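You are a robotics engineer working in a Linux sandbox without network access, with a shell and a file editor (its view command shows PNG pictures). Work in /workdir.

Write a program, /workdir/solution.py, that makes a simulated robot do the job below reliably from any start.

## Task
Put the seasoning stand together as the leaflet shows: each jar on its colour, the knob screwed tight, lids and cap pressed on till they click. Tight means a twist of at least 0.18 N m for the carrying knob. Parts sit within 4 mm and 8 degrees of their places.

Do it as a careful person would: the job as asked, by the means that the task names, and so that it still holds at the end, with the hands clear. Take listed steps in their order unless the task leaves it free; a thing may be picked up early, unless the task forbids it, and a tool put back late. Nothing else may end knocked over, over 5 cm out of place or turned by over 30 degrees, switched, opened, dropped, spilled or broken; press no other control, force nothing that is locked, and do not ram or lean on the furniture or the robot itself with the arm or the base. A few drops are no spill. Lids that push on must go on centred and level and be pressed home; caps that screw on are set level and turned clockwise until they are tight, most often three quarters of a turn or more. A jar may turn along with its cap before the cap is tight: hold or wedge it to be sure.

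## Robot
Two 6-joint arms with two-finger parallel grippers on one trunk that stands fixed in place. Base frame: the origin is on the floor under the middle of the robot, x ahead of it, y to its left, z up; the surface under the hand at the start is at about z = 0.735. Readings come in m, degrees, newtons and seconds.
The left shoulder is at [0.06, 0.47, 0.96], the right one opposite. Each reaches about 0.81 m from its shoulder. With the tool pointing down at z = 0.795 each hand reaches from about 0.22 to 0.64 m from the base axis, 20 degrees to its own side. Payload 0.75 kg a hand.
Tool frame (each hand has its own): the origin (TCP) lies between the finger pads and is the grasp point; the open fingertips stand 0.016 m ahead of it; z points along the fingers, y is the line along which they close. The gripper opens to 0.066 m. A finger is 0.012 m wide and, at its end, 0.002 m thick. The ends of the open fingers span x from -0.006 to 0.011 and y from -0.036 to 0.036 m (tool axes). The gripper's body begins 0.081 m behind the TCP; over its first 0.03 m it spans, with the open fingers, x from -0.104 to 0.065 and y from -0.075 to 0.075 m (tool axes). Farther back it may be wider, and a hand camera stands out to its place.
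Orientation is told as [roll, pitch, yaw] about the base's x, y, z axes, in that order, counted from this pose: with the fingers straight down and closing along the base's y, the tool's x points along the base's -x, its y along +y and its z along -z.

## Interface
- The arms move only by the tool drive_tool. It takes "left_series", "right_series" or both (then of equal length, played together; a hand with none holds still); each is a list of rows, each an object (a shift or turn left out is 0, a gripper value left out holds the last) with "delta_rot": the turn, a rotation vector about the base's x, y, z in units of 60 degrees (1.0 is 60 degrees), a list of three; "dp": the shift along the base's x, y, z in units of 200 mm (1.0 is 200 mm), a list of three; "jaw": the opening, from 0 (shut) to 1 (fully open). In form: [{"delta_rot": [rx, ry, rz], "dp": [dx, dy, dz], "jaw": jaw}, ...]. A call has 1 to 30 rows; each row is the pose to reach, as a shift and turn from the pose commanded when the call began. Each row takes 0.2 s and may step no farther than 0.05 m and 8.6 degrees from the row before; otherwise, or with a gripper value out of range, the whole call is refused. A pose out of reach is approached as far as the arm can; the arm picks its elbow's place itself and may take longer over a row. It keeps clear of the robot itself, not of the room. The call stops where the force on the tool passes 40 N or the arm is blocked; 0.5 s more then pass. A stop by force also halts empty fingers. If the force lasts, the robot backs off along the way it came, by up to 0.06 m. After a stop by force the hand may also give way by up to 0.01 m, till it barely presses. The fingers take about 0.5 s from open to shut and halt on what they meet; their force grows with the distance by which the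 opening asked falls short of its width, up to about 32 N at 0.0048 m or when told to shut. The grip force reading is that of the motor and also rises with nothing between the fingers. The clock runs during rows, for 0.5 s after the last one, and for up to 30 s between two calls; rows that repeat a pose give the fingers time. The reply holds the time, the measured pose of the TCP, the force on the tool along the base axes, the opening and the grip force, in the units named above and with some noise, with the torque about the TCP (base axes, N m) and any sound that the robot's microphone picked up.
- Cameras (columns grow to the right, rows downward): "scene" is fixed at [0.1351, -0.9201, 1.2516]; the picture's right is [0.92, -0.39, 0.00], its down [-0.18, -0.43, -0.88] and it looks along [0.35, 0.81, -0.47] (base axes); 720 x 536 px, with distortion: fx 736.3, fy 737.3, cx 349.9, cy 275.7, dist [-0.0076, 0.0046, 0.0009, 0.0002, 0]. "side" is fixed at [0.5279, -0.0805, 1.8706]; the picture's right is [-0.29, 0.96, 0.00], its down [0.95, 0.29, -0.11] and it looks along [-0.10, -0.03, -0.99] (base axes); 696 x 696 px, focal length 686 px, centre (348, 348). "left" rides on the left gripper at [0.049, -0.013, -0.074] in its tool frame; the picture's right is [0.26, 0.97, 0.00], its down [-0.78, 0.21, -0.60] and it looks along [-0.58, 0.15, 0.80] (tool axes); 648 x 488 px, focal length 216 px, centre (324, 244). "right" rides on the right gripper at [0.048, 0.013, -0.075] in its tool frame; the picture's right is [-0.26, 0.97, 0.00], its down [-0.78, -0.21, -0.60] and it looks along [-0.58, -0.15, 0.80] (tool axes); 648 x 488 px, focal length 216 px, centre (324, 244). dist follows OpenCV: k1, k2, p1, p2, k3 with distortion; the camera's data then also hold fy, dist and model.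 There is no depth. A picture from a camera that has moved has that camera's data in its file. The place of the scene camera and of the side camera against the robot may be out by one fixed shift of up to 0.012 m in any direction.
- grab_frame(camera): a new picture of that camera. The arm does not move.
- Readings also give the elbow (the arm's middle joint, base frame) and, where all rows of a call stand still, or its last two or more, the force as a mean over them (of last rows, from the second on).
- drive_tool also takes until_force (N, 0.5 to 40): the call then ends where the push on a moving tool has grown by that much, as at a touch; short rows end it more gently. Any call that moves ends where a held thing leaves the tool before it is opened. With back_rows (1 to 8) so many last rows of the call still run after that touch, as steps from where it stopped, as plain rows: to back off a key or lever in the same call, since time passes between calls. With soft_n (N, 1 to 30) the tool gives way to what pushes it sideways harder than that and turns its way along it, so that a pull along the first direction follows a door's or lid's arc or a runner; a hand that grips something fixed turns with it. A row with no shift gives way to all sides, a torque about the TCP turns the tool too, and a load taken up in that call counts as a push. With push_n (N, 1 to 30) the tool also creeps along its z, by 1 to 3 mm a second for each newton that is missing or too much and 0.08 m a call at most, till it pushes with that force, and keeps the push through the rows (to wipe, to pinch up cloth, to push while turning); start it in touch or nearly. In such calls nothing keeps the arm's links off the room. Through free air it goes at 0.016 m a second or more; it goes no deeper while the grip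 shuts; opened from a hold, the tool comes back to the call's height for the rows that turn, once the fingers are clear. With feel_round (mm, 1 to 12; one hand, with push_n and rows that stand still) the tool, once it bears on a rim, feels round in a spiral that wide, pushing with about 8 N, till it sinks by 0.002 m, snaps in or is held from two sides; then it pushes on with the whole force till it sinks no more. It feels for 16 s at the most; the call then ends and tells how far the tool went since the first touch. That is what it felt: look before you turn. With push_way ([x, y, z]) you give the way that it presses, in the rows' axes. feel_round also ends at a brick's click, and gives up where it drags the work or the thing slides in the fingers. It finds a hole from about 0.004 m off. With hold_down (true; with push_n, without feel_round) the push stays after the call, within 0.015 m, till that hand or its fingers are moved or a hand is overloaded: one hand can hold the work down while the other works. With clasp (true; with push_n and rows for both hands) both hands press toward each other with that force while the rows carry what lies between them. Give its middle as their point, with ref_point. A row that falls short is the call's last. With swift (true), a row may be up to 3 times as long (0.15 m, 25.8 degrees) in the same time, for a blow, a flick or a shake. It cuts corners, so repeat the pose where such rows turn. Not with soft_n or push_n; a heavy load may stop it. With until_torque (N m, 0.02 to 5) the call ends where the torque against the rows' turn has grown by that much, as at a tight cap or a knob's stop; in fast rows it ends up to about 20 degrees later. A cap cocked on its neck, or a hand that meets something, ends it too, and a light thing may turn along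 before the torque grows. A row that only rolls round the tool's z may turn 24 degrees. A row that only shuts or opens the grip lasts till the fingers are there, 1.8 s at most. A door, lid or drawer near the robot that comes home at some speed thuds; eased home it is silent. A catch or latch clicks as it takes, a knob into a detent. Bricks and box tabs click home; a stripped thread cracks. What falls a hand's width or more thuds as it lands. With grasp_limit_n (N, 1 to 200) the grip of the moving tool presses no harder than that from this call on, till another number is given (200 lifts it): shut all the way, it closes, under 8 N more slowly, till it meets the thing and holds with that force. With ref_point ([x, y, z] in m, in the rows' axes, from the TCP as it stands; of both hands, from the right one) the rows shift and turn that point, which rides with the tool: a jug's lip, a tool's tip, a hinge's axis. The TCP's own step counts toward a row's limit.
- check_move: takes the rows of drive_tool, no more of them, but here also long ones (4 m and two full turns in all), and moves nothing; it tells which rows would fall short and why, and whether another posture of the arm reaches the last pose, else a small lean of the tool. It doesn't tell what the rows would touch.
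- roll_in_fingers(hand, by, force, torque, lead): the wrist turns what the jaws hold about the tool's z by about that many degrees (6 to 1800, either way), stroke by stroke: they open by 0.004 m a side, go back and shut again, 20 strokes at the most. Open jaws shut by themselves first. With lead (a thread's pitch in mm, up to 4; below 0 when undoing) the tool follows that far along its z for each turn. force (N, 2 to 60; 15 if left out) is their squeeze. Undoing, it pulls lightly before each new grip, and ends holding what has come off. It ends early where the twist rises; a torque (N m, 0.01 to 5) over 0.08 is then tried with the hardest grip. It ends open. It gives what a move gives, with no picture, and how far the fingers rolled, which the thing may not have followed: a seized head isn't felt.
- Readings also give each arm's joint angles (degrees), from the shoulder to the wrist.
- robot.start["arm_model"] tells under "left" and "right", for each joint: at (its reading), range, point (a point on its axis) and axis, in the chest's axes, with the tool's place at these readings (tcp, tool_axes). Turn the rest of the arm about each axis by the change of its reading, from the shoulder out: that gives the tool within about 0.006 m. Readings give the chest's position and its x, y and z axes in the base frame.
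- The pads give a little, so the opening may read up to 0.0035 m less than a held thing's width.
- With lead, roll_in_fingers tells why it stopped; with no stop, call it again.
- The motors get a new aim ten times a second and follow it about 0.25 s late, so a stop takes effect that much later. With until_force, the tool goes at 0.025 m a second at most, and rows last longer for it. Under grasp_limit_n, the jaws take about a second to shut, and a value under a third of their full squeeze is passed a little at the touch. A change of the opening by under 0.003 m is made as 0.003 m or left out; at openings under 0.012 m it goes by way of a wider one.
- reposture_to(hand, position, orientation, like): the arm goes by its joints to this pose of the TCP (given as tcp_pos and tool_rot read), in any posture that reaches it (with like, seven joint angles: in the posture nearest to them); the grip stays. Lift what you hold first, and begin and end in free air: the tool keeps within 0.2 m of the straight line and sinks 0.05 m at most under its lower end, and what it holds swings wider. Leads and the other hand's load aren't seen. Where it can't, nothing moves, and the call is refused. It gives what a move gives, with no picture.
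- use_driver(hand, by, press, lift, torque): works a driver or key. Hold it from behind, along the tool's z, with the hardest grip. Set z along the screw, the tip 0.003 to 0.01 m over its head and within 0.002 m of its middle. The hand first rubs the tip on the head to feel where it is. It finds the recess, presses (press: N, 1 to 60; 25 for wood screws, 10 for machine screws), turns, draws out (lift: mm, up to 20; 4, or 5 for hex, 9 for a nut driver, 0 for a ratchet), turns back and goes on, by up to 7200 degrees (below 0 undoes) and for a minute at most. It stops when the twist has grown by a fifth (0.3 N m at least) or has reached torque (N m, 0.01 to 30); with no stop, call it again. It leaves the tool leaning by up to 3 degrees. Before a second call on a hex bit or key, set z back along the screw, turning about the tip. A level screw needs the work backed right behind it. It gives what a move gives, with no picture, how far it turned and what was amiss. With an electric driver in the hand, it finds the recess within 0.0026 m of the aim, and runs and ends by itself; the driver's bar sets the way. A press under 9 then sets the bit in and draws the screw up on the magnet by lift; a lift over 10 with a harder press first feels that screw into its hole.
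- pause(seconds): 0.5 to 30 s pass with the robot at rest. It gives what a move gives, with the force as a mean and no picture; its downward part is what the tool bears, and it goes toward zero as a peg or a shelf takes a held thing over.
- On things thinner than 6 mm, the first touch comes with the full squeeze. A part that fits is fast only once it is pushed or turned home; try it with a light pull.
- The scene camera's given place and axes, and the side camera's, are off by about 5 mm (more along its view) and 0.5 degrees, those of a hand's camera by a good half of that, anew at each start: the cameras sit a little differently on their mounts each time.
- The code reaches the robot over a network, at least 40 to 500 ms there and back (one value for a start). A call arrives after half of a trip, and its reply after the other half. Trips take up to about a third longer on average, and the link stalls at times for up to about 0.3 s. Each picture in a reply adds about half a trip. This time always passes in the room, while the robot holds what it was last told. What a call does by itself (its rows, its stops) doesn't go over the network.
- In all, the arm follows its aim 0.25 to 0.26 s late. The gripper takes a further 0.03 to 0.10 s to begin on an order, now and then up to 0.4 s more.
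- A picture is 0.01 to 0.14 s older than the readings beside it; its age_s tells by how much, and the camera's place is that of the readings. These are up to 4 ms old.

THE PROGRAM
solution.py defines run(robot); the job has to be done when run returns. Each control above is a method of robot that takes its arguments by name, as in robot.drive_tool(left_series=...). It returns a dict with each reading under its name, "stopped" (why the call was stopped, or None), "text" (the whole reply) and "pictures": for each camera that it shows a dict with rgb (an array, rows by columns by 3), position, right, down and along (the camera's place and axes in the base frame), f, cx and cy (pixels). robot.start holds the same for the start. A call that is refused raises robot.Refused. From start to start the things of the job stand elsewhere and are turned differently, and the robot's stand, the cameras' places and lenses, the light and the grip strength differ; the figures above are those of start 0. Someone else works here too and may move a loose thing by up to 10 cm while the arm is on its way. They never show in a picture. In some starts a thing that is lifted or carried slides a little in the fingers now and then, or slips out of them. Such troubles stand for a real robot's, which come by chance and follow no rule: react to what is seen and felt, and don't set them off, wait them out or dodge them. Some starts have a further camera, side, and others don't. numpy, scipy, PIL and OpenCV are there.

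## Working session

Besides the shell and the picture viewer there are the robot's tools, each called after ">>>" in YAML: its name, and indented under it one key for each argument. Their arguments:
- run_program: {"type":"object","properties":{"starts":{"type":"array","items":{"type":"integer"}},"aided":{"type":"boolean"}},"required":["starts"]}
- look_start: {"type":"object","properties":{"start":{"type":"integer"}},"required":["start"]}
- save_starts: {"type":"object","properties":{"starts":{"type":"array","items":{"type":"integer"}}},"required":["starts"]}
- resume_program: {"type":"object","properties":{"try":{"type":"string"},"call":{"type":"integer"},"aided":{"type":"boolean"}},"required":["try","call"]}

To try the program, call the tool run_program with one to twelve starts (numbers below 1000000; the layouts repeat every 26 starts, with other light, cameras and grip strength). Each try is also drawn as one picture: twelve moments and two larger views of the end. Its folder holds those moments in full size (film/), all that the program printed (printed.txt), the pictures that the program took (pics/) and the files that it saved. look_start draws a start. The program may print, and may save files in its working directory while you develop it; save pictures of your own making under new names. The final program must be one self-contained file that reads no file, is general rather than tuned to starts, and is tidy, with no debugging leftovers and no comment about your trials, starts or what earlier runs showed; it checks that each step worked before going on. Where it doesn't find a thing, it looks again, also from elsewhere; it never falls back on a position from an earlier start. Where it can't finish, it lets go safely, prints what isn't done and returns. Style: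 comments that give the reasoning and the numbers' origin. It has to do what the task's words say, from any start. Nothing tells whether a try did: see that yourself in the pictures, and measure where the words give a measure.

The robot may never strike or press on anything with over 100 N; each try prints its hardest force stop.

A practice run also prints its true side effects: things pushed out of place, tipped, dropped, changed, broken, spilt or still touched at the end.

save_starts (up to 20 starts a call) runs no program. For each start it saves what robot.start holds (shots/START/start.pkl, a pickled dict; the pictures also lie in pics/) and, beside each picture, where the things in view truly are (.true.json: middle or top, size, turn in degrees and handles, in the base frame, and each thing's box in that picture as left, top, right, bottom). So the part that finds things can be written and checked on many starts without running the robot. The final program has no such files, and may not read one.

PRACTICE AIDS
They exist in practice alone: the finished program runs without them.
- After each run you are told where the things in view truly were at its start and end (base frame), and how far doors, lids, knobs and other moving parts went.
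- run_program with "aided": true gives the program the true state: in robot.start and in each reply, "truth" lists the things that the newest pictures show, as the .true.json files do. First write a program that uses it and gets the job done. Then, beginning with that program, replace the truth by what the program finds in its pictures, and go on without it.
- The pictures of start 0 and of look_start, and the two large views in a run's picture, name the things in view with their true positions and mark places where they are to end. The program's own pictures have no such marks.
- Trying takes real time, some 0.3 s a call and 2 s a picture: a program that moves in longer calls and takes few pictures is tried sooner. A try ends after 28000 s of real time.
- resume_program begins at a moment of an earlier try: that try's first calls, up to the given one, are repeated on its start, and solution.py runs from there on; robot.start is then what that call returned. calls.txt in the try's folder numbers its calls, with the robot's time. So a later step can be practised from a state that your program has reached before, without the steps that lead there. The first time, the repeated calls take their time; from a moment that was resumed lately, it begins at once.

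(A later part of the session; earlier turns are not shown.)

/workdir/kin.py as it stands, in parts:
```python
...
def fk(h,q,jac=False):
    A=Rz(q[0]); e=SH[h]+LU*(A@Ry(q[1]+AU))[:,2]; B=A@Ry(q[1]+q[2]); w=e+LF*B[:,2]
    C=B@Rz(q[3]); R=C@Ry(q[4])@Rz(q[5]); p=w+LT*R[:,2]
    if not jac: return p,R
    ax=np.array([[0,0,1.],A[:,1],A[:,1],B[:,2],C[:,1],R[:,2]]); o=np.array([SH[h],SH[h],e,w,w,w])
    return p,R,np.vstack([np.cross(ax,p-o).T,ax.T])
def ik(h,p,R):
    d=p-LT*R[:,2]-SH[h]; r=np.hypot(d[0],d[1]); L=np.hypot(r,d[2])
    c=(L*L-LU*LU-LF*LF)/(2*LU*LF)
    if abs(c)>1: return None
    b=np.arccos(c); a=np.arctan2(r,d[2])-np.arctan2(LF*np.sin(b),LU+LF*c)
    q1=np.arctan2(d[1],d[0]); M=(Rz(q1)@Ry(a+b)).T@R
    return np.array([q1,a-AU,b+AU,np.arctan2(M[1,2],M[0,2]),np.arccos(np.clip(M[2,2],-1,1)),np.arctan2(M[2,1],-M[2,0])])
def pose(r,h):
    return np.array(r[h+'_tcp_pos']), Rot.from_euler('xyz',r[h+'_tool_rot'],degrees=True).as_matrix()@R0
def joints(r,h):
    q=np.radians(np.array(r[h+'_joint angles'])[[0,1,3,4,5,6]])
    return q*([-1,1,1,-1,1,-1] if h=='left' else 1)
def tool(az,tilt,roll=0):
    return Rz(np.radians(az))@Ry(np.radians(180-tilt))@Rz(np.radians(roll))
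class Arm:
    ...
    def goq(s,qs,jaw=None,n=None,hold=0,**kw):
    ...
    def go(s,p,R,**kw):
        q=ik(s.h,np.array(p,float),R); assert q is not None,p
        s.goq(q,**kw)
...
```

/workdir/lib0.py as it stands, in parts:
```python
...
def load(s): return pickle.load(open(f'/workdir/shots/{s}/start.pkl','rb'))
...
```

```bash
cd /workdir; cat > exp.py <<'E'
def run(robot):
    log=[]; h='right'
    a=Arm(robot,h,log); b=Arm(robot,'left',[]); b.go([0.3,0.45,1.0],tool(0,0))
    a.go([0.44,-0.07,0.95],tool(40,10)); a.go([0.44,-0.07,0.88],tool(40,10)); q0=a.q.copy()
    def mark(t): log.append(('mark',t))
    for j in range(6):
        mark(f'step{j}'); e=np.eye(6)[j]*np.radians(1)
        for d in list(np.arange(1,15)*0.15)+list(2.1-np.arange(1,23)*0.15): a.goq(q0+d*e)
        a.goq(q0)
    rng=np.random.default_rng(0)
    for amp,n in ((1.5,8),(1.5,16),(2.5,12)):
        mark(f'dither{amp},{n}')
        for k in range(8):
            q=q0+np.radians(rng.uniform(-1,1,6))
            a.goq([q+np.radians(amp*(1-i/n)*(-1)**i)*np.array([0.4,1,-1.2,0.6,0.6,0.6]) for i in range(n+1)])
    pickle.dump(log,open('log.pkl','wb'))
E
cat kin.py exp.py > solution.py
```

```text
(no output)
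```

>>> run_program:
  starts: [8]
  aided: true

```text
start 8: the program ran to its end; ended at 262 s after 249 calls; force stops 0; side effects: none; picture: runs/007_start8/film.png
truly, at the start (base frame, m): bamboo spacer middle [0.448, -0.234, 0.76], turned -4.0 degrees; bamboo guard plate middle [0.595, 0.229, 0.763], turned -90.0 degrees; chilli jar middle [0.44, -0.311, 0.78], turned -90.0 degrees; sugar jar middle [0.425, -0.444, 0.78], turned 5.0 degrees; peanut jar middle [0.326, -0.224, 0.76], turned -96.0 degrees; pickle jar middle [0.523, -0.341, 0.78], turned -163.0 degrees; bamboo spoon middle [0.445, 0.319, 0.796], turned -90.0 degrees; bamboo spoon middle [0.445, 0.259, 0.796], turned -90.0 degrees; bamboo spoon middle [0.445, 0.199, 0.796], turned -90.0 degrees; bamboo spoon middle [0.445, 0.139, 0.796], turned -90.0 degrees; toothpick pot middle [0.643, 0.025, 0.78], turned -2.0 degrees; carrying knob middle [0.51, -0.231, 0.79], turned -90.0 degrees; jar lid middle [0.625, -0.131, 0.757], turned -90.0 degrees; jar lid middle [0.625, -0.221, 0.757], turned -90.0 degrees; jar lid middle [0.621, -0.334, 0.757], turned -3.0 degrees; jar lid middle [0.587, -0.448, 0.757], turned -81.0 degrees
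truly, at the end (base frame, m): bamboo spacer middle [0.448, -0.234, 0.76], turned -4.0 degrees; bamboo guard plate middle [0.595, 0.229, 0.763], turned -90.0 degrees; chilli jar middle [0.44, -0.311, 0.78], turned -90.0 degrees; sugar jar middle [0.425, -0.444, 0.78], turned 5.0 degrees; peanut jar middle [0.326, -0.224, 0.76], turned -96.0 degrees; pickle jar middle [0.523, -0.341, 0.78], turned -163.0 degrees; bamboo spoon middle [0.445, 0.319, 0.796], turned -90.0 degrees; bamboo spoon middle [0.445, 0.259, 0.796], turned -90.0 degrees; bamboo spoon middle [0.445, 0.199, 0.796], turned -90.0 degrees; bamboo spoon middle [0.445, 0.139, 0.796], turned -90.0 degrees; toothpick pot middle [0.643, 0.025, 0.78], turned -2.0 degrees; carrying knob middle [0.51, -0.231, 0.79], turned -90.0 degrees; jar lid middle [0.625, -0.131, 0.757], turned -90.0 degrees; jar lid middle [0.625, -0.221, 0.757], turned -90.0 degrees; jar lid middle [0.621, -0.334, 0.757], turned -3.0 degrees; jar lid middle [0.587, -0.448, 0.757], turned -81.0 degrees
```

```bash
cd /workdir; cat > an3.py <<'E'
from kin import *
import glob
np.set_printoptions(linewidth=250,suppress=True,precision=2)
L=pickle.load(open(sorted(glob.glob('runs/*/log.pkl'))[-1],'rb')); G={}; k='pre'
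for l in L:
    if l[0]=='mark': k=l[1]
    else: G.setdefault(k,[]).append((np.degrees(l[2]),np.degrees(ik('right',*pose(l[3],'right'))),l[3]))
for k,g in G.items():
    C=np.array([x[0] for x in g]);Q=np.array([x[1] for x in g])
    if k.startswith('step'):
        j=int(k[4]); print(k,'dq ',np.diff(Q[:,j])); print('   pull',(C-Q)[:,j]); print('   others',np.abs(np.diff(Q,axis=0)).max(0))
    else: print(k,(C-Q).mean(0),(C-Q).std(0))
E
python3 an3.py; python3 -c "import matplotlib; print(matplotlib.__version__)"
```

```text
pre [ 0.4   0.62 -1.18 -0.85  0.3   0.3 ] [0.01 0.22 0.08 0.05 0.26 0.31]
step0 dq  [ 0.06  0.22 -0.02  0.19  0.34  0.02  0.13  0.14  0.07  0.2   0.39  0.05  0.15  0.04 -0.03  0.01 -0.03 -0.03 -0.25 -0.27 -0.11 -0.24 -0.04 -0.19 -0.2  -0.08 -0.13 -0.21 -0.01 -0.24 -0.08 -0.14 -0.26 -0.01 -0.15  0.41]
   pull [ 0.49  0.58  0.51  0.68  0.65  0.46  0.59  0.6   0.62  0.69  0.64  0.4   0.5   0.5   0.31  0.19  0.03 -0.09 -0.2  -0.11  0.02 -0.02  0.07 -0.05 -0.01  0.04 -0.03 -0.05  0.01 -0.13 -0.04 -0.12 -0.13 -0.01 -0.15 -0.15  0.63]
   others [0.41 0.1  0.18 0.32 0.36 0.19]
step1 dq  [-0.    0.08  0.33  0.11 -0.02 -0.    0.22 -0.    0.24  0.3  -0.06  0.28  0.03 -0.01  0.03 -0.01 -0.02  0.05 -0.   -0.05  0.07  0.02  0.01 -0.13  0.06 -0.05 -0.05 -0.15  0.01 -0.73 -0.03  0.   -0.28 -0.02 -0.34 -0.1 ]
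   pull [ 0.44  0.59  0.66  0.47  0.52  0.68  0.84  0.77  0.92  0.83  0.68  0.9   0.76  0.88  0.74  0.56  0.42  0.29  0.09 -0.06 -0.15 -0.37 -0.54 -0.7  -0.72 -0.93 -1.03 -1.13 -1.14 -1.29 -0.71 -0.84 -0.99 -0.86 -0.99 -0.8   0.51]
   others [0.14 0.73 0.32 0.3  0.76 0.24]
step2 dq  [ 0.29  0.42 -0.14  0.06  0.04  0.31  0.2   0.2   0.33  0.08 -0.    0.09  0.29 -0.08 -0.06 -0.06 -0.03 -0.36 -0.12 -0.03 -0.29 -0.37  0.02  0.04 -0.25 -0.15  0.08 -0.37  0.03 -0.21 -0.2  -0.18 -0.01 -0.28  0.07  0.99]
   pull [-1.18 -1.33 -1.59 -1.3  -1.21 -1.1  -1.26 -1.31 -1.36 -1.53 -1.46 -1.31 -1.25 -1.38 -1.45 -1.55 -1.63 -1.76 -1.55 -1.58 -1.69 -1.55 -1.33 -1.5  -1.68 -1.59 -1.58 -1.81 -1.6  -1.78 -1.72 -1.67 -1.64 -1.78 -1.65 -1.88 -1.67]
   others [0.04 0.09 0.99 0.21 0.66 0.13]
step3 dq  [ 0.25  0.   -0.    0.51  0.02  0.    0.5  -0.    0.23  0.03  0.3   0.07  0.    0.    0.   -0.09  0.    0.   -0.75  0.03  0.    0.   -0.61  0.   -0.   -0.23  0.   -0.   -0.63 -0.    0.   -0.1   0.   -0.63  0.    0.91]
   pull [-0.61 -0.71 -0.56 -0.41 -0.77 -0.64 -0.49 -0.85 -0.7  -0.78 -0.66 -0.81 -0.72 -0.57 -0.72 -0.87 -0.93 -1.08 -1.23 -0.63 -0.81 -0.96 -1.11 -0.65 -0.81 -0.95 -0.88 -1.03 -1.18 -0.7  -0.85 -1.   -1.05 -1.2  -0.73 -0.88 -0.59]
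   others [0.04 0.1  0.14 0.91 0.28 0.13]
step4 dq  [-0.21 -0.03  0.53  0.   -0.19  0.66  0.03 -0.26  0.86  0.    0.    0.02  0.    0.   -0.05  0.08 -0.25 -0.02 -0.37  0.02 -0.27 -0.16  0.01 -0.31  0.01  0.01 -0.27 -0.01 -0.29  0.   -0.29  0.   -0.06 -0.25 -0.32  0.92]
   pull [0.4  0.76 0.94 0.55 0.7  1.04 0.53 0.65 1.06 0.35 0.5  0.65 0.79 0.94 0.79 0.69 0.46 0.56 0.43 0.65 0.48 0.6  0.61 0.44 0.61 0.44 0.28 0.4  0.26 0.4  0.25 0.39 0.24 0.15 0.25 0.42 0.7 ]
   others [0.04 0.08 0.11 0.3  0.92 0.08]
step5 dq  [-0.01  0.34  0.    0.07 -0.    0.    0.7   0.02  0.01  0.01 -0.    0.67  0.14  0.    0.    0.   -0.24  0.   -0.01 -0.15 -0.03  0.   -0.24 -0.47 -0.11  0.01 -0.03 -0.7  -0.01 -0.01  0.09 -0.1  -0.21 -0.15  0.   -0.02]
   pull [ 0.67  0.83  0.63  0.78  0.87  1.02  1.17  0.62  0.75  0.89  1.03  1.18  0.66  0.67  0.52  0.37  0.22  0.3   0.15  0.01  0.01 -0.11 -0.26 -0.16  0.15  0.12 -0.04 -0.17  0.39  0.25  0.11 -0.14 -0.18 -0.12 -0.12 -0.27  0.95]
   others [0.04 0.05 0.12 0.26 0.31 0.7 ]
dither1.5,8 [ 0.15 -0.08 -1.7  -0.78  0.7   0.46] [0.07 0.2  0.15 0.07 0.15 0.07]
dither1.5,16 [ 0.18  0.02 -1.54 -0.79  0.59  0.51] [0.08 0.22 0.11 0.05 0.21 0.1 ]
dither2.5,12 [ 0.21 -0.04 -1.63 -0.84  0.59  0.52] [0.06 0.04 0.09 0.05 0.2  0.08]Traceback (most recent call last):
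  File "<string>", line 1, in <module>
    import matplotlib; print(matplotlib.__version__)
    ^^^^^^^^^^^^^^^^^
ModuleNotFoundError: No module named 'matplotlib'
```

```bash
cd /workdir; cat >> an3.py <<'E'
for k in('step4','step1'):
  print(k)
  for c,q,r in G[k][:(20 if k=='step4' else 12)]:
    p,R=fk('right',np.radians(c)); pm,Rm=pose(r,'right')
    print(np.degrees(joints(r,'right')).round(1),c-q,(p-pm)*1000,Rot.from_matrix(R@Rm.T).as_rotvec(degrees=True),r['right_wrist_force'],r['right_moment'],r['t'])
E
python3 an3.py | tail -34
```

```text
step4
[46.7 37.3 70.5 -0.6 63.3  6.8] [ 0.25  0.14 -1.32 -0.73  0.4   0.55] [3.35 3.72 5.81] [ 0.15 -0.98 -0.09] [-0.3, 0.1, 0.0] [-0.06, 0.02, 0.0] 126.3
[46.7 37.3 70.5 -0.6 63.1  6.8] [ 0.24  0.13 -1.32 -0.7   0.76  0.53] [2.5  2.84 5.72] [-0.08 -0.73 -0.09] [3.7, 4.4, 1.3] [-0.1, 0.04, 0.01] 127.1
[46.7 37.3 70.5 -0.6 63.1  6.8] [ 0.23  0.14 -1.35 -0.7   0.94  0.52] [2.26 2.46 5.74] [-0.19 -0.62 -0.09] [4.2, 4.0, 1.7] [-0.09, 0.03, 0.01] 127.9
[46.7 37.3 70.5 -0.5 63.6  6.8] [ 0.24  0.18 -1.45 -0.87  0.55  0.5 ] [3.81 3.38 6.05] [ 0.   -1.05 -0.01] [-3.1, -3.1, 0.6] [0.04, -0.08, -0.02] 128.7
[46.7 37.3 70.5 -0.5 63.6  6.8] [ 0.24  0.18 -1.45 -0.87  0.7   0.5 ] [3.46 3.   5.97] [-0.11 -0.94 -0.01] [0.4, 1.4, 0.5] [-0.08, 0.05, -0.02] 129.5
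[46.7 37.3 70.6 -0.5 63.5  6.8] [ 0.24  0.18 -1.53 -0.86  1.04  0.5 ] [2.91 2.52 6.28] [-0.28 -0.77 -0.01] [4.0, 4.9, 1.1] [-0.15, 0.03, -0.03] 130.3
[46.7 37.3 70.6 -0.4 64.1  6.8] [ 0.28  0.18 -1.57 -0.96  0.53  0.57] [4.26 3.94 6.7 ] [ 0.06 -1.2  -0.01] [-0.3, 0.0, -0.1] [-0.03, 0.04, -0.04] 131.2
[46.7 37.3 70.6 -0.5 64.1  6.8] [ 0.28  0.16 -1.54 -0.87  0.65  0.63] [3.61 3.76 6.62] [ 0.02 -1.04 -0.1 ] [-0.2, -1.1, 0.0] [-0.04, 0.09, 0.03] 132.1
[46.7 37.3 70.6 -0.5 64.   6.8] [ 0.26  0.21 -1.64 -0.84  1.06  0.6 ] [3.06 2.98 6.54] [-0.21 -0.78 -0.1 ] [3.9, 4.2, 0.7] [-0.03, 0.05, -0.02] 132.8
[46.7 37.3 70.7 -0.4 64.7  6.8] [ 0.25  0.18 -1.55 -0.93  0.35  0.52] [4.71 4.2  6.67] [ 0.19 -1.29  0.  ] [-5.1, -4.2, -0.5] [0.04, -0.07, -0.05] 133.7
[46.7 37.3 70.6 -0.4 64.7  6.8] [ 0.25  0.18 -1.55 -0.93  0.5   0.52] [4.36 3.81 6.59] [ 0.08 -1.19 -0.  ] [-0.7, -0.5, 0.2] [-0.09, 0.07, -0.1] 134.5
[46.6 37.3 70.6 -0.4 64.7  6.8] [ 0.25  0.18 -1.55 -0.93  0.65  0.52] [4.01 3.43 6.52] [-0.03 -1.09 -0.  ] [-0.5, -0.1, 0.1] [-0.09, 0.01, -0.04] 135.3
[46.6 37.3 70.6 -0.5 64.7  6.8] [ 0.26  0.17 -1.54 -0.83  0.79  0.59] [3.36 3.35 6.44] [-0.07 -0.92 -0.09] [-0.5, -0.2, 0.9] [0.05, 0.01, -0.01] 136.1
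[46.6 37.3 70.6 -0.5 64.7  6.8] [ 0.26  0.17 -1.54 -0.83  0.94  0.59] [3.01 2.97 6.37] [-0.18 -0.82 -0.09] [0.8, 0.9, 0.5] [0.05, 0.03, 0.01] 136.9
[46.7 37.3 70.6 -0.5 64.7  6.8] [ 0.26  0.17 -1.54 -0.83  0.79  0.59] [3.36 3.35 6.44] [-0.07 -0.92 -0.09] [1.9, 2.1, 0.9] [0.01, 0.06, 0.0] 137.7
[46.6 37.3 70.7 -0.5 64.8  6.8] [ 0.27  0.21 -1.63 -0.83  0.69  0.6 ] [3.81 3.93 6.62] [ 0.04 -1.03 -0.09] [-3.0, -2.6, -0.4] [0.04, -0.05, 0.04] 138.5
[46.6 37.3 70.6 -0.5 64.9  6.8] [ 0.27  0.2  -1.64 -0.84  0.46  0.6 ] [4.46 4.51 6.89] [ 0.22 -1.2  -0.09] [-6.5, -5.7, -0.2] [0.06, -0.04, 0.0] 139.3
[46.7 37.3 70.6 -0.5 64.5  6.8] [ 0.26  0.16 -1.55 -0.8   0.56  0.58] [3.91 4.   6.77] [ 0.14 -1.08 -0.09] [-1.9, -1.7, -0.1] [0.07, 0.02, 0.01] 140.1
[46.7 37.3 70.6 -0.5 64.6  6.8] [ 0.25  0.21 -1.62 -0.8   0.43  0.57] [4.46 4.48 6.74] [ 0.25 -1.18 -0.08] [-5.3, -5.1, -0.1] [0.13, 0.0, -0.01] 140.9
[46.7 37.3 70.6 -0.6 64.2  6.8] [ 0.24  0.23 -1.61 -0.75  0.65  0.54] [3.81 3.96 6.42] [ 0.1  -0.97 -0.08] [1.5, 1.5, 0.5] [-0.02, 0.1, 0.03] 141.7
step1
[46.4 37.1 70.3 -0.4 62.8  6.6] [ 0.52  0.44 -1.25 -0.87  0.75  0.69] [0.46 3.75 2.36] [-0.45 -0.57  0.08] [3.5, 1.9, 2.7] [-0.09, 0.02, 0.06] 36.9
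[46.4 37.2 70.5 -0.4 62.6  6.6] [ 0.53  0.59 -1.43 -0.88  0.93  0.71] [0.41 3.89 1.81] [-0.56 -0.47  0.08] [0.2, -0.9, 1.2] [-0.03, 0.04, 0.1] 37.7
[46.5 37.2 70.5 -0.6 62.8  6.8] [ 0.39  0.66 -1.36 -0.65  0.72  0.46] [1.06 3.63 0.87] [-0.39 -0.39  0.12] [-3.2, -2.7, 1.4] [-0.04, -0.08, 0.08] 38.5
[46.5 37.6 70.4 -0.6 63.3  6.8] [ 0.43  0.47 -1.33 -0.76  0.23  0.54] [2.31 4.97 2.73] [ 0.02 -0.9   0.12] [-7.7, -7.8, 0.6] [0.02, -0.06, 0.06] 39.3
[46.5 37.7 70.3 -0.6 63.4  6.8] [ 0.42  0.52 -1.15 -0.76  0.16  0.54] [1.85 4.4  1.39] [-0.09 -0.8   0.12] [-1.8, -2.0, 1.3] [-0.09, 0.0, 0.03] 40.1
[46.5 37.7 70.2 -0.6 63.1  6.8] [ 0.4   0.68 -1.24 -0.72  0.53  0.49] [1.19 3.53 0.04] [-0.39 -0.47  0.12] [1.1, 0.7, 3.2] [-0.1, 0.07, 0.05] 40.9
[46.5 37.7 70.3 -0.6 62.9  6.8] [ 0.38  0.84 -1.35 -0.69  0.83  0.46] [ 0.74  2.96 -1.  ] [-0.63 -0.21  0.12] [0.8, 1.9, 2.3] [-0.08, 0.04, 0.05] 41.7
[46.5 37.9 70.4 -0.6 63.   6.8] [ 0.42  0.77 -1.29 -0.77  0.59  0.63] [ 1.07  3.49 -0.54] [-0.48 -0.42  0.02] [-1.4, -1.9, 3.1] [0.03, -0.05, 0.05] 42.5
[46.5 37.9 70.4 -0.6 63.   6.8] [ 0.42  0.92 -1.37 -0.76  0.68  0.63] [ 1.01  3.41 -1.58] [-0.59 -0.31  0.03] [0.0, -0.4, 2.3] [-0.08, 0.04, 0.06] 43.3
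[46.5 38.1 70.4 -0.6 62.9  6.8] [ 0.4   0.83 -1.21 -0.77  0.65  0.61] [ 0.74  2.83 -1.61] [-0.64 -0.29  0.03] [-1.6, -1.4, 2.0] [-0.02, -0.05, 0.0] 44.1
[46.5 38.4 70.4 -0.6 63.1  6.8] [ 0.38  0.68 -1.24 -0.72  0.48  0.56] [1.47 3.55 0.05] [-0.35 -0.51  0.05] [-0.3, -0.6, 1.7] [-0.11, 0.04, 0.05] 44.9
[46.5 38.4 70.6 -0.6 62.7  6.8] [ 0.4   0.9  -1.56 -0.81  0.94  0.62] [ 1.3   3.27 -0.49] [-0.67 -0.31  0.03] [1.9, 0.6, 2.0] [-0.07, 0.04, 0.05] 45.7
```

```bash
cd /workdir && ls -la . src runs v | head -120 && cat src/a_geom.py
```

```text
.:
total 664
drwxr-xr-x  8 agent agent   4096 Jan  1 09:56 .
drwxr-xr-x 22 root  root    4096 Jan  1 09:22 ..
-rw-r--r--  1 agent agent 567158 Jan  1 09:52 E.pkl
-rw-r--r--  1 agent agent    784 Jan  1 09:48 V.pkl
-rw-r--r--  1 agent agent    784 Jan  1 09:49 V2.pkl
-rw-r--r--  1 agent agent    994 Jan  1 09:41 an1.py
-rw-r--r--  1 agent agent   1178 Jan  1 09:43 an2.py
-rw-r--r--  1 agent agent    919 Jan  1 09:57 an3.py
-rw-r--r--  1 agent agent   2995 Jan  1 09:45 ba.py
-rw-r--r--  1 agent agent    627 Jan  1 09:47 ba2.py
-rw-r--r--  1 agent agent    457 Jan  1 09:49 ba3.py
-rw-r--r--  1 agent agent   2460 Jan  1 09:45 cal1.py
-rw-r--r--  1 agent agent    178 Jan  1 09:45 dev.py
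-rw-r--r--  1 agent agent   1107 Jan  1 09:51 e1.py
-rw-r--r--  1 agent agent    479 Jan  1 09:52 e2.py
-rw-r--r--  1 agent agent    775 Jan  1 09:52 exp.py
-rw-r--r--  1 agent agent    988 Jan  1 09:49 f1.py
-rw-r--r--  1 agent agent   1824 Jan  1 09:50 f2.py
-rw-r--r--  1 agent agent   3337 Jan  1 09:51 f3.py
-rw-r--r--  1 agent agent   3188 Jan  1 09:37 kin.py
-rw-r--r--  1 agent agent   1014 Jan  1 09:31 lib0.py
drwxr-xr-x  2 agent agent   4096 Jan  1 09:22 pics
drwxr-xr-x  8 agent agent   4096 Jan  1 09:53 runs
drwxr-xr-x 38 agent agent   4096 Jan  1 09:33 shots
-rw-r--r--  1 agent agent   3963 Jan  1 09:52 solution.py
drwxr-xr-x  2 agent agent   4096 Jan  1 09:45 src
drwxr-xr-x  3 agent agent   4096 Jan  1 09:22 start0
drwxr-xr-x  2 agent agent   4096 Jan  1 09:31 v

runs:
total 32
drwxr-xr-x 8 agent agent 4096 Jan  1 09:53 .
drwxr-xr-x 8 agent agent 4096 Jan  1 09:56 ..
drwxr-xr-x 4 agent agent 4096 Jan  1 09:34 004_start0
drwxr-xr-x 4 agent agent 4096 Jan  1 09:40 005_start0
drwxr-xr-x 4 agent agent 4096 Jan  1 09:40 005_start20
drwxr-xr-x 4 agent agent 4096 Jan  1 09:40 005_start8
drwxr-xr-x 4 agent agent 4096 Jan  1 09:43 006_start0
drwxr-xr-x 4 agent agent 4096 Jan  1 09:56 007_start8

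src:
total 32
drwxr-xr-x 2 agent agent 4096 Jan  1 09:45 .
drwxr-xr-x 8 agent agent 4096 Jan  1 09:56 ..
-rw-r--r-- 1 agent agent 8982 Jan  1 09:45 a_geom.py
-rw-r--r-- 1 agent agent 8215 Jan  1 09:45 c_see.py

v:
total 16320
drwxr-xr-x 2 agent agent    4096 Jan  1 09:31 .
drwxr-xr-x 8 agent agent    4096 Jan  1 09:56 ..
-rw-r--r-- 1 agent agent 1442663 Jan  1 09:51 a.png
-rw-r--r-- 1 agent agent 4281461 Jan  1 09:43 b.png
-rw-r--r-- 1 agent agent 1668799 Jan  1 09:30 c.png
-rw-r--r-- 1 agent agent 3610349 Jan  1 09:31 o0.png
-rw-r--r-- 1 agent agent 3532293 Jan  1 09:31 o1.png
-rw-r--r-- 1 agent agent 2152307 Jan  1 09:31 o2.png
import cv2
import numpy as np
from scipy import ndimage
from scipy.spatial import ConvexHull
from scipy.spatial.transform import Rotation

MM = 0.001
DEG = np.pi / 180
UP = np.array([0.0, 0.0, 1.0])


# ---------------------------------------------------------------- poses (4 x 4 matrices)

def frame(rot=None, pos=None):
    pose = np.eye(4)
    if rot is not None:
        pose[:3, :3] = rot
    if pos is not None:
        pose[:3, 3] = pos
    return pose


def shift(x=0.0, y=0.0, z=0.0):
    return frame(pos=[x, y, z])


def inverse(pose):
    return frame(pose[:3, :3].T, -pose[:3, :3].T @ pose[:3, 3])


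def apply(pose, points):
    return np.asarray(points) @ pose[:3, :3].T + pose[:3, 3]


def unit(v):
    return v / (np.linalg.norm(v, axis=-1, keepdims=True) + 1e-12)


def turn(vector):
    return cv2.Rodrigues(np.asarray(vector, float))[0]


def turn_of(rot):
    return Rotation.from_matrix(rot).as_rotvec()


def rot_y(a):
    c, s = np.cos(a), np.sin(a)
    return np.array([[c, 0, s], [0, 1.0, 0], [-s, 0, c]])


def rot_z(a):
    c, s = np.cos(a), np.sin(a)
    return np.array([[c, -s, 0], [s, c, 0], [0, 0, 1.0]])


def wrap(a):
    return (a + np.pi) % (2 * np.pi) - np.pi


def angle_between(a, b):
    return np.arctan2(np.linalg.norm(np.cross(a, b)), np.dot(a, b))


def swing(a, b):
    """The shortest rotation that takes direction a to direction b."""
    return turn(unit(np.cross(a, b) + [1e-9, 0, 0]) * angle_between(a, b))


def nudge(step, pivot):
    """The motion that turns by step[3:] about a pivot and shifts it by step[:3]."""
    rot = turn(step[3:])
    return frame(rot, pivot + step[:3] - rot @ pivot)


def difference(goal, pose):
    """Shift of the origin and rotation vector that take pose to goal."""
    return np.r_[goal[:3, 3] - pose[:3, 3], turn_of(goal[:3, :3] @ pose[:3, :3].T)]


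def spread(shifts, turns, axes=np.eye(3)):
    """A 6 x 6 covariance from standard deviations along and about the given axes."""
    root = np.kron(np.eye(2), axes) * np.r_[np.ones(3) * shifts, np.ones(3) * turns]
    return root @ root.T


def repivot(cov, old, new):
    """The same uncertainty of a rigid motion, told about another pivot."""
    carry = np.eye(6)
    carry[:3, 3:] = np.cross(np.eye(3), new - old).T
    return carry @ cov @ carry.T


# ---------------------------------------------------------------- shapes
# Each shape can tell its edges (for the cameras), which lines of sight it blocks, and how far
# points are from it (for keeping clear). Edges are rows of point and step to the next point.

EDGE_STEP = 1.0 * MM


def circle(x, y, z, radius):
    count = max(16, int(2 * np.pi * radius / EDGE_STEP))
    a = np.arange(count) * 2 * np.pi / count
    step = 2 * np.pi * radius / count
    return np.c_[x + radius * np.cos(a), y + radius * np.sin(a), z + 0 * a,
                 -step * np.sin(a), step * np.cos(a), 0 * a]


def line(a, b):
    a, b = np.asarray(a, float), np.asarray(b, float)
    count = max(2, int(np.linalg.norm(b - a) / EDGE_STEP))
    return np.c_[a + np.outer(np.arange(count) + 0.5, b - a) / count, np.tile((b - a) / count, (count, 1))]


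def z_span(points, ray, low, high):
    """The stretch of each ray (0 at the point, 1 at the eye) that lies between two heights."""
    rise = np.where(np.abs(ray[:, 2]) < 1e-9, 1e-9, ray[:, 2])
    a, b = (low - points[:, 2]) / rise, (high - points[:, 2]) / rise
    return np.maximum(np.minimum(a, b), 0), np.minimum(np.maximum(a, b), 1)


class Lathe:
    """A turned solid, from its profile of (radius, height) in mm, and the rings that show on it."""

    def __init__(self, profile, rings, centre=(0, 0), squash=1.0):
        self.profile = np.array(profile, float) * MM
        self.rings = np.vstack([np.zeros((0, 6))] + [circle(0, 0, z * MM, r * MM) for r, z in rings])
        self.centre = np.r_[centre, 0] * MM
        self.scale = np.array([squash, 1, 1])
        self.bands = [(a, b) for a, b in zip(self.profile, self.profile[1:]) if b[1] > a[1]]

    def edges(self, eye):
        eye = (eye - self.centre) / self.scale
        found, away, bearing = [self.rings], np.hypot(eye[0], eye[1]), np.arctan2(eye[1], eye[0])
        for (r0, z0), (r1, z1) in self.bands:
            cosine = (r0 + (r1 - r0) * (eye[2] - z0) / (z1 - z0)) / max(away, 1e-6)
            if abs(cosine) < 1:
                for a in bearing + np.arccos(cosine) * np.array([-1, 1]):
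                    c, s = np.cos(a), np.sin(a)
                    found.append(line([r0 * c, r0 * s, z0], [r1 * c, r1 * s, z1]))
        return np.vstack(found) * np.tile(self.scale, 2) + np.r_[self.centre, 0, 0, 0]

    def blocks(self, points, eye, skin):
        points = (points - self.centre) / self.scale
        ray = (eye - self.centre) / self.scale - points
        hit = np.zeros(len(points), bool)
        for (r0, z0), (r1, z1) in self.bands:
            t0, t1 = z_span(points, ray, z0 + 0.1 * MM, z1 - 0.1 * MM)
            slope = (r1 - r0) / (z1 - z0)
            radius, growth = r0 + skin + slope * (points[:, 2] - z0), slope * ray[:, 2]
            a = ray[:, 0] ** 2 + ray[:, 1] ** 2 - growth ** 2
            b = points[:, 0] * ray[:, 0] + points[:, 1] * ray[:, 1] - radius * growth
            c = points[:, 0] ** 2 + points[:, 1] ** 2 - radius ** 2
            for t in (t0, t1, np.clip(-b / np.where(a > 1e-12, a, 1e-12), t0, t1)):
                hit |= (t0 < t1) & (a * t * t + 2 * b * t + c < 0)
        return hit

    def distance(self, points):
        points = points - self.centre
        r, z = np.hypot(points[..., 0], points[..., 1]), points[..., 2]
        best = np.inf
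        for (r0, z0), (r1, z1) in self.bands:
            side = r - np.interp(z, [z0, z1], [r0, r1])
            end = np.maximum(z0 - z, z - z1)
            best = np.minimum(best, np.where((side > 0) & (end > 0), np.hypot(side, end), np.maximum(side, end)))
        return best

    def skin(self):
        """Points on the surface."""
        heights = [(r, z) for (r0, z0), (r1, z1) in self.bands
                   for r, z in np.linspace([r0, z0], [r1, z1], 2 + int((z1 - z0) / (12 * MM)))]
        a = np.arange(12) * np.pi / 6
        return np.vstack([np.c_[r * np.cos(a), r * np.sin(a), z + 0 * a] for r, z in heights]) * self.scale + self.centre


class Slab:
    """A board (lowest and highest corner, mm) with round holes (x, y, radius, height of the floor)."""

    def __init__(self, low, high, holes=(), discs=(), foot=True):
        self.low, self.high = np.array(low, float) * MM, np.array(high, float) * MM
        self.holes = np.array(holes, float).reshape(-1, 4) * MM
        (x0, y0, z0), (x1, y1, z1) = self.low, self.high
        corners = [(x0, y0), (x1, y0), (x1, y1), (x0, y1), (x0, y0)]
        found = [line([*a, z], [*b, z]) for a, b in zip(corners, corners[1:]) for z in (z1, z0)[:1 + foot]]
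        found += [circle(x, y, z, r) for x, y, r, floor in self.holes for z in (z1, floor)]
        found += [circle(*np.array([x, y, z, r]) * MM) for x, y, r, z in discs]
        self.lines = np.vstack(found)

    def edges(self, eye):
        return self.lines

    def blocks(self, points, eye, skin):
        ray = eye - points
        ray = np.where(np.abs(ray) < 1e-9, 1e-9, ray)
        grow = np.array([skin, skin, -0.1 * MM])
        a, b = (self.low - grow - points) / ray, (self.high + grow - points) / ray
        t0, t1 = np.maximum(np.minimum(a, b).max(1), 0), np.minimum(np.maximum(a, b).min(1), 1)
        hit = t0 < t1
        enter, leave = points + t0[:, None] * ray, points + t1[:, None] * ray
        for x, y, r, floor in self.holes:
            hit &= ~((np.hypot(*(enter[:, :2] - [x, y]).T) < r - skin) & (enter[:, 2] > floor - 0.5 * MM)
                     & (np.hypot(*(leave[:, :2] - [x, y]).T) < r - skin))
        return hit

    def distance(self, points):
        beyond = np.maximum(self.low - points, points - self.high)
        best = np.linalg.norm(np.maximum(beyond, 0), axis=-1) + np.minimum(beyond.max(-1), 0)
        for x, y, r, floor in self.holes:
            inside = r - np.hypot(points[..., 0] - x, points[..., 1] - y)
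            best = np.maximum(best, np.minimum(inside, points[..., 2] - floor) if floor > self.low[2] else inside)
        return best

    def skin(self):
        return self.lines[::15, :3]


class Hull:
    """A convex piece of the gripper, from its corners in mm."""

    def __init__(self, corners):
        self.corners = np.array(corners, float) * MM
        self.faces = np.unique(ConvexHull(self.corners).equations.round(7), axis=0)

    def blocks(self, points, eye, skin):
        outside = points @ self.faces[:, :3].T + self.faces[:, 3] - skin
        rate = (eye - points) @ self.faces[:, :3].T
        t = -outside / np.where(np.abs(rate) < 1e-12, 1e-12, rate)
        return np.where(rate < 0, t, 0).max(1).clip(0) < np.where(rate >= 0, t, 1).min(1).clip(None, 1)

    def distance(self, points):
        return (points @ self.faces[:, :3].T + self.faces[:, 3]).max(-1)
```

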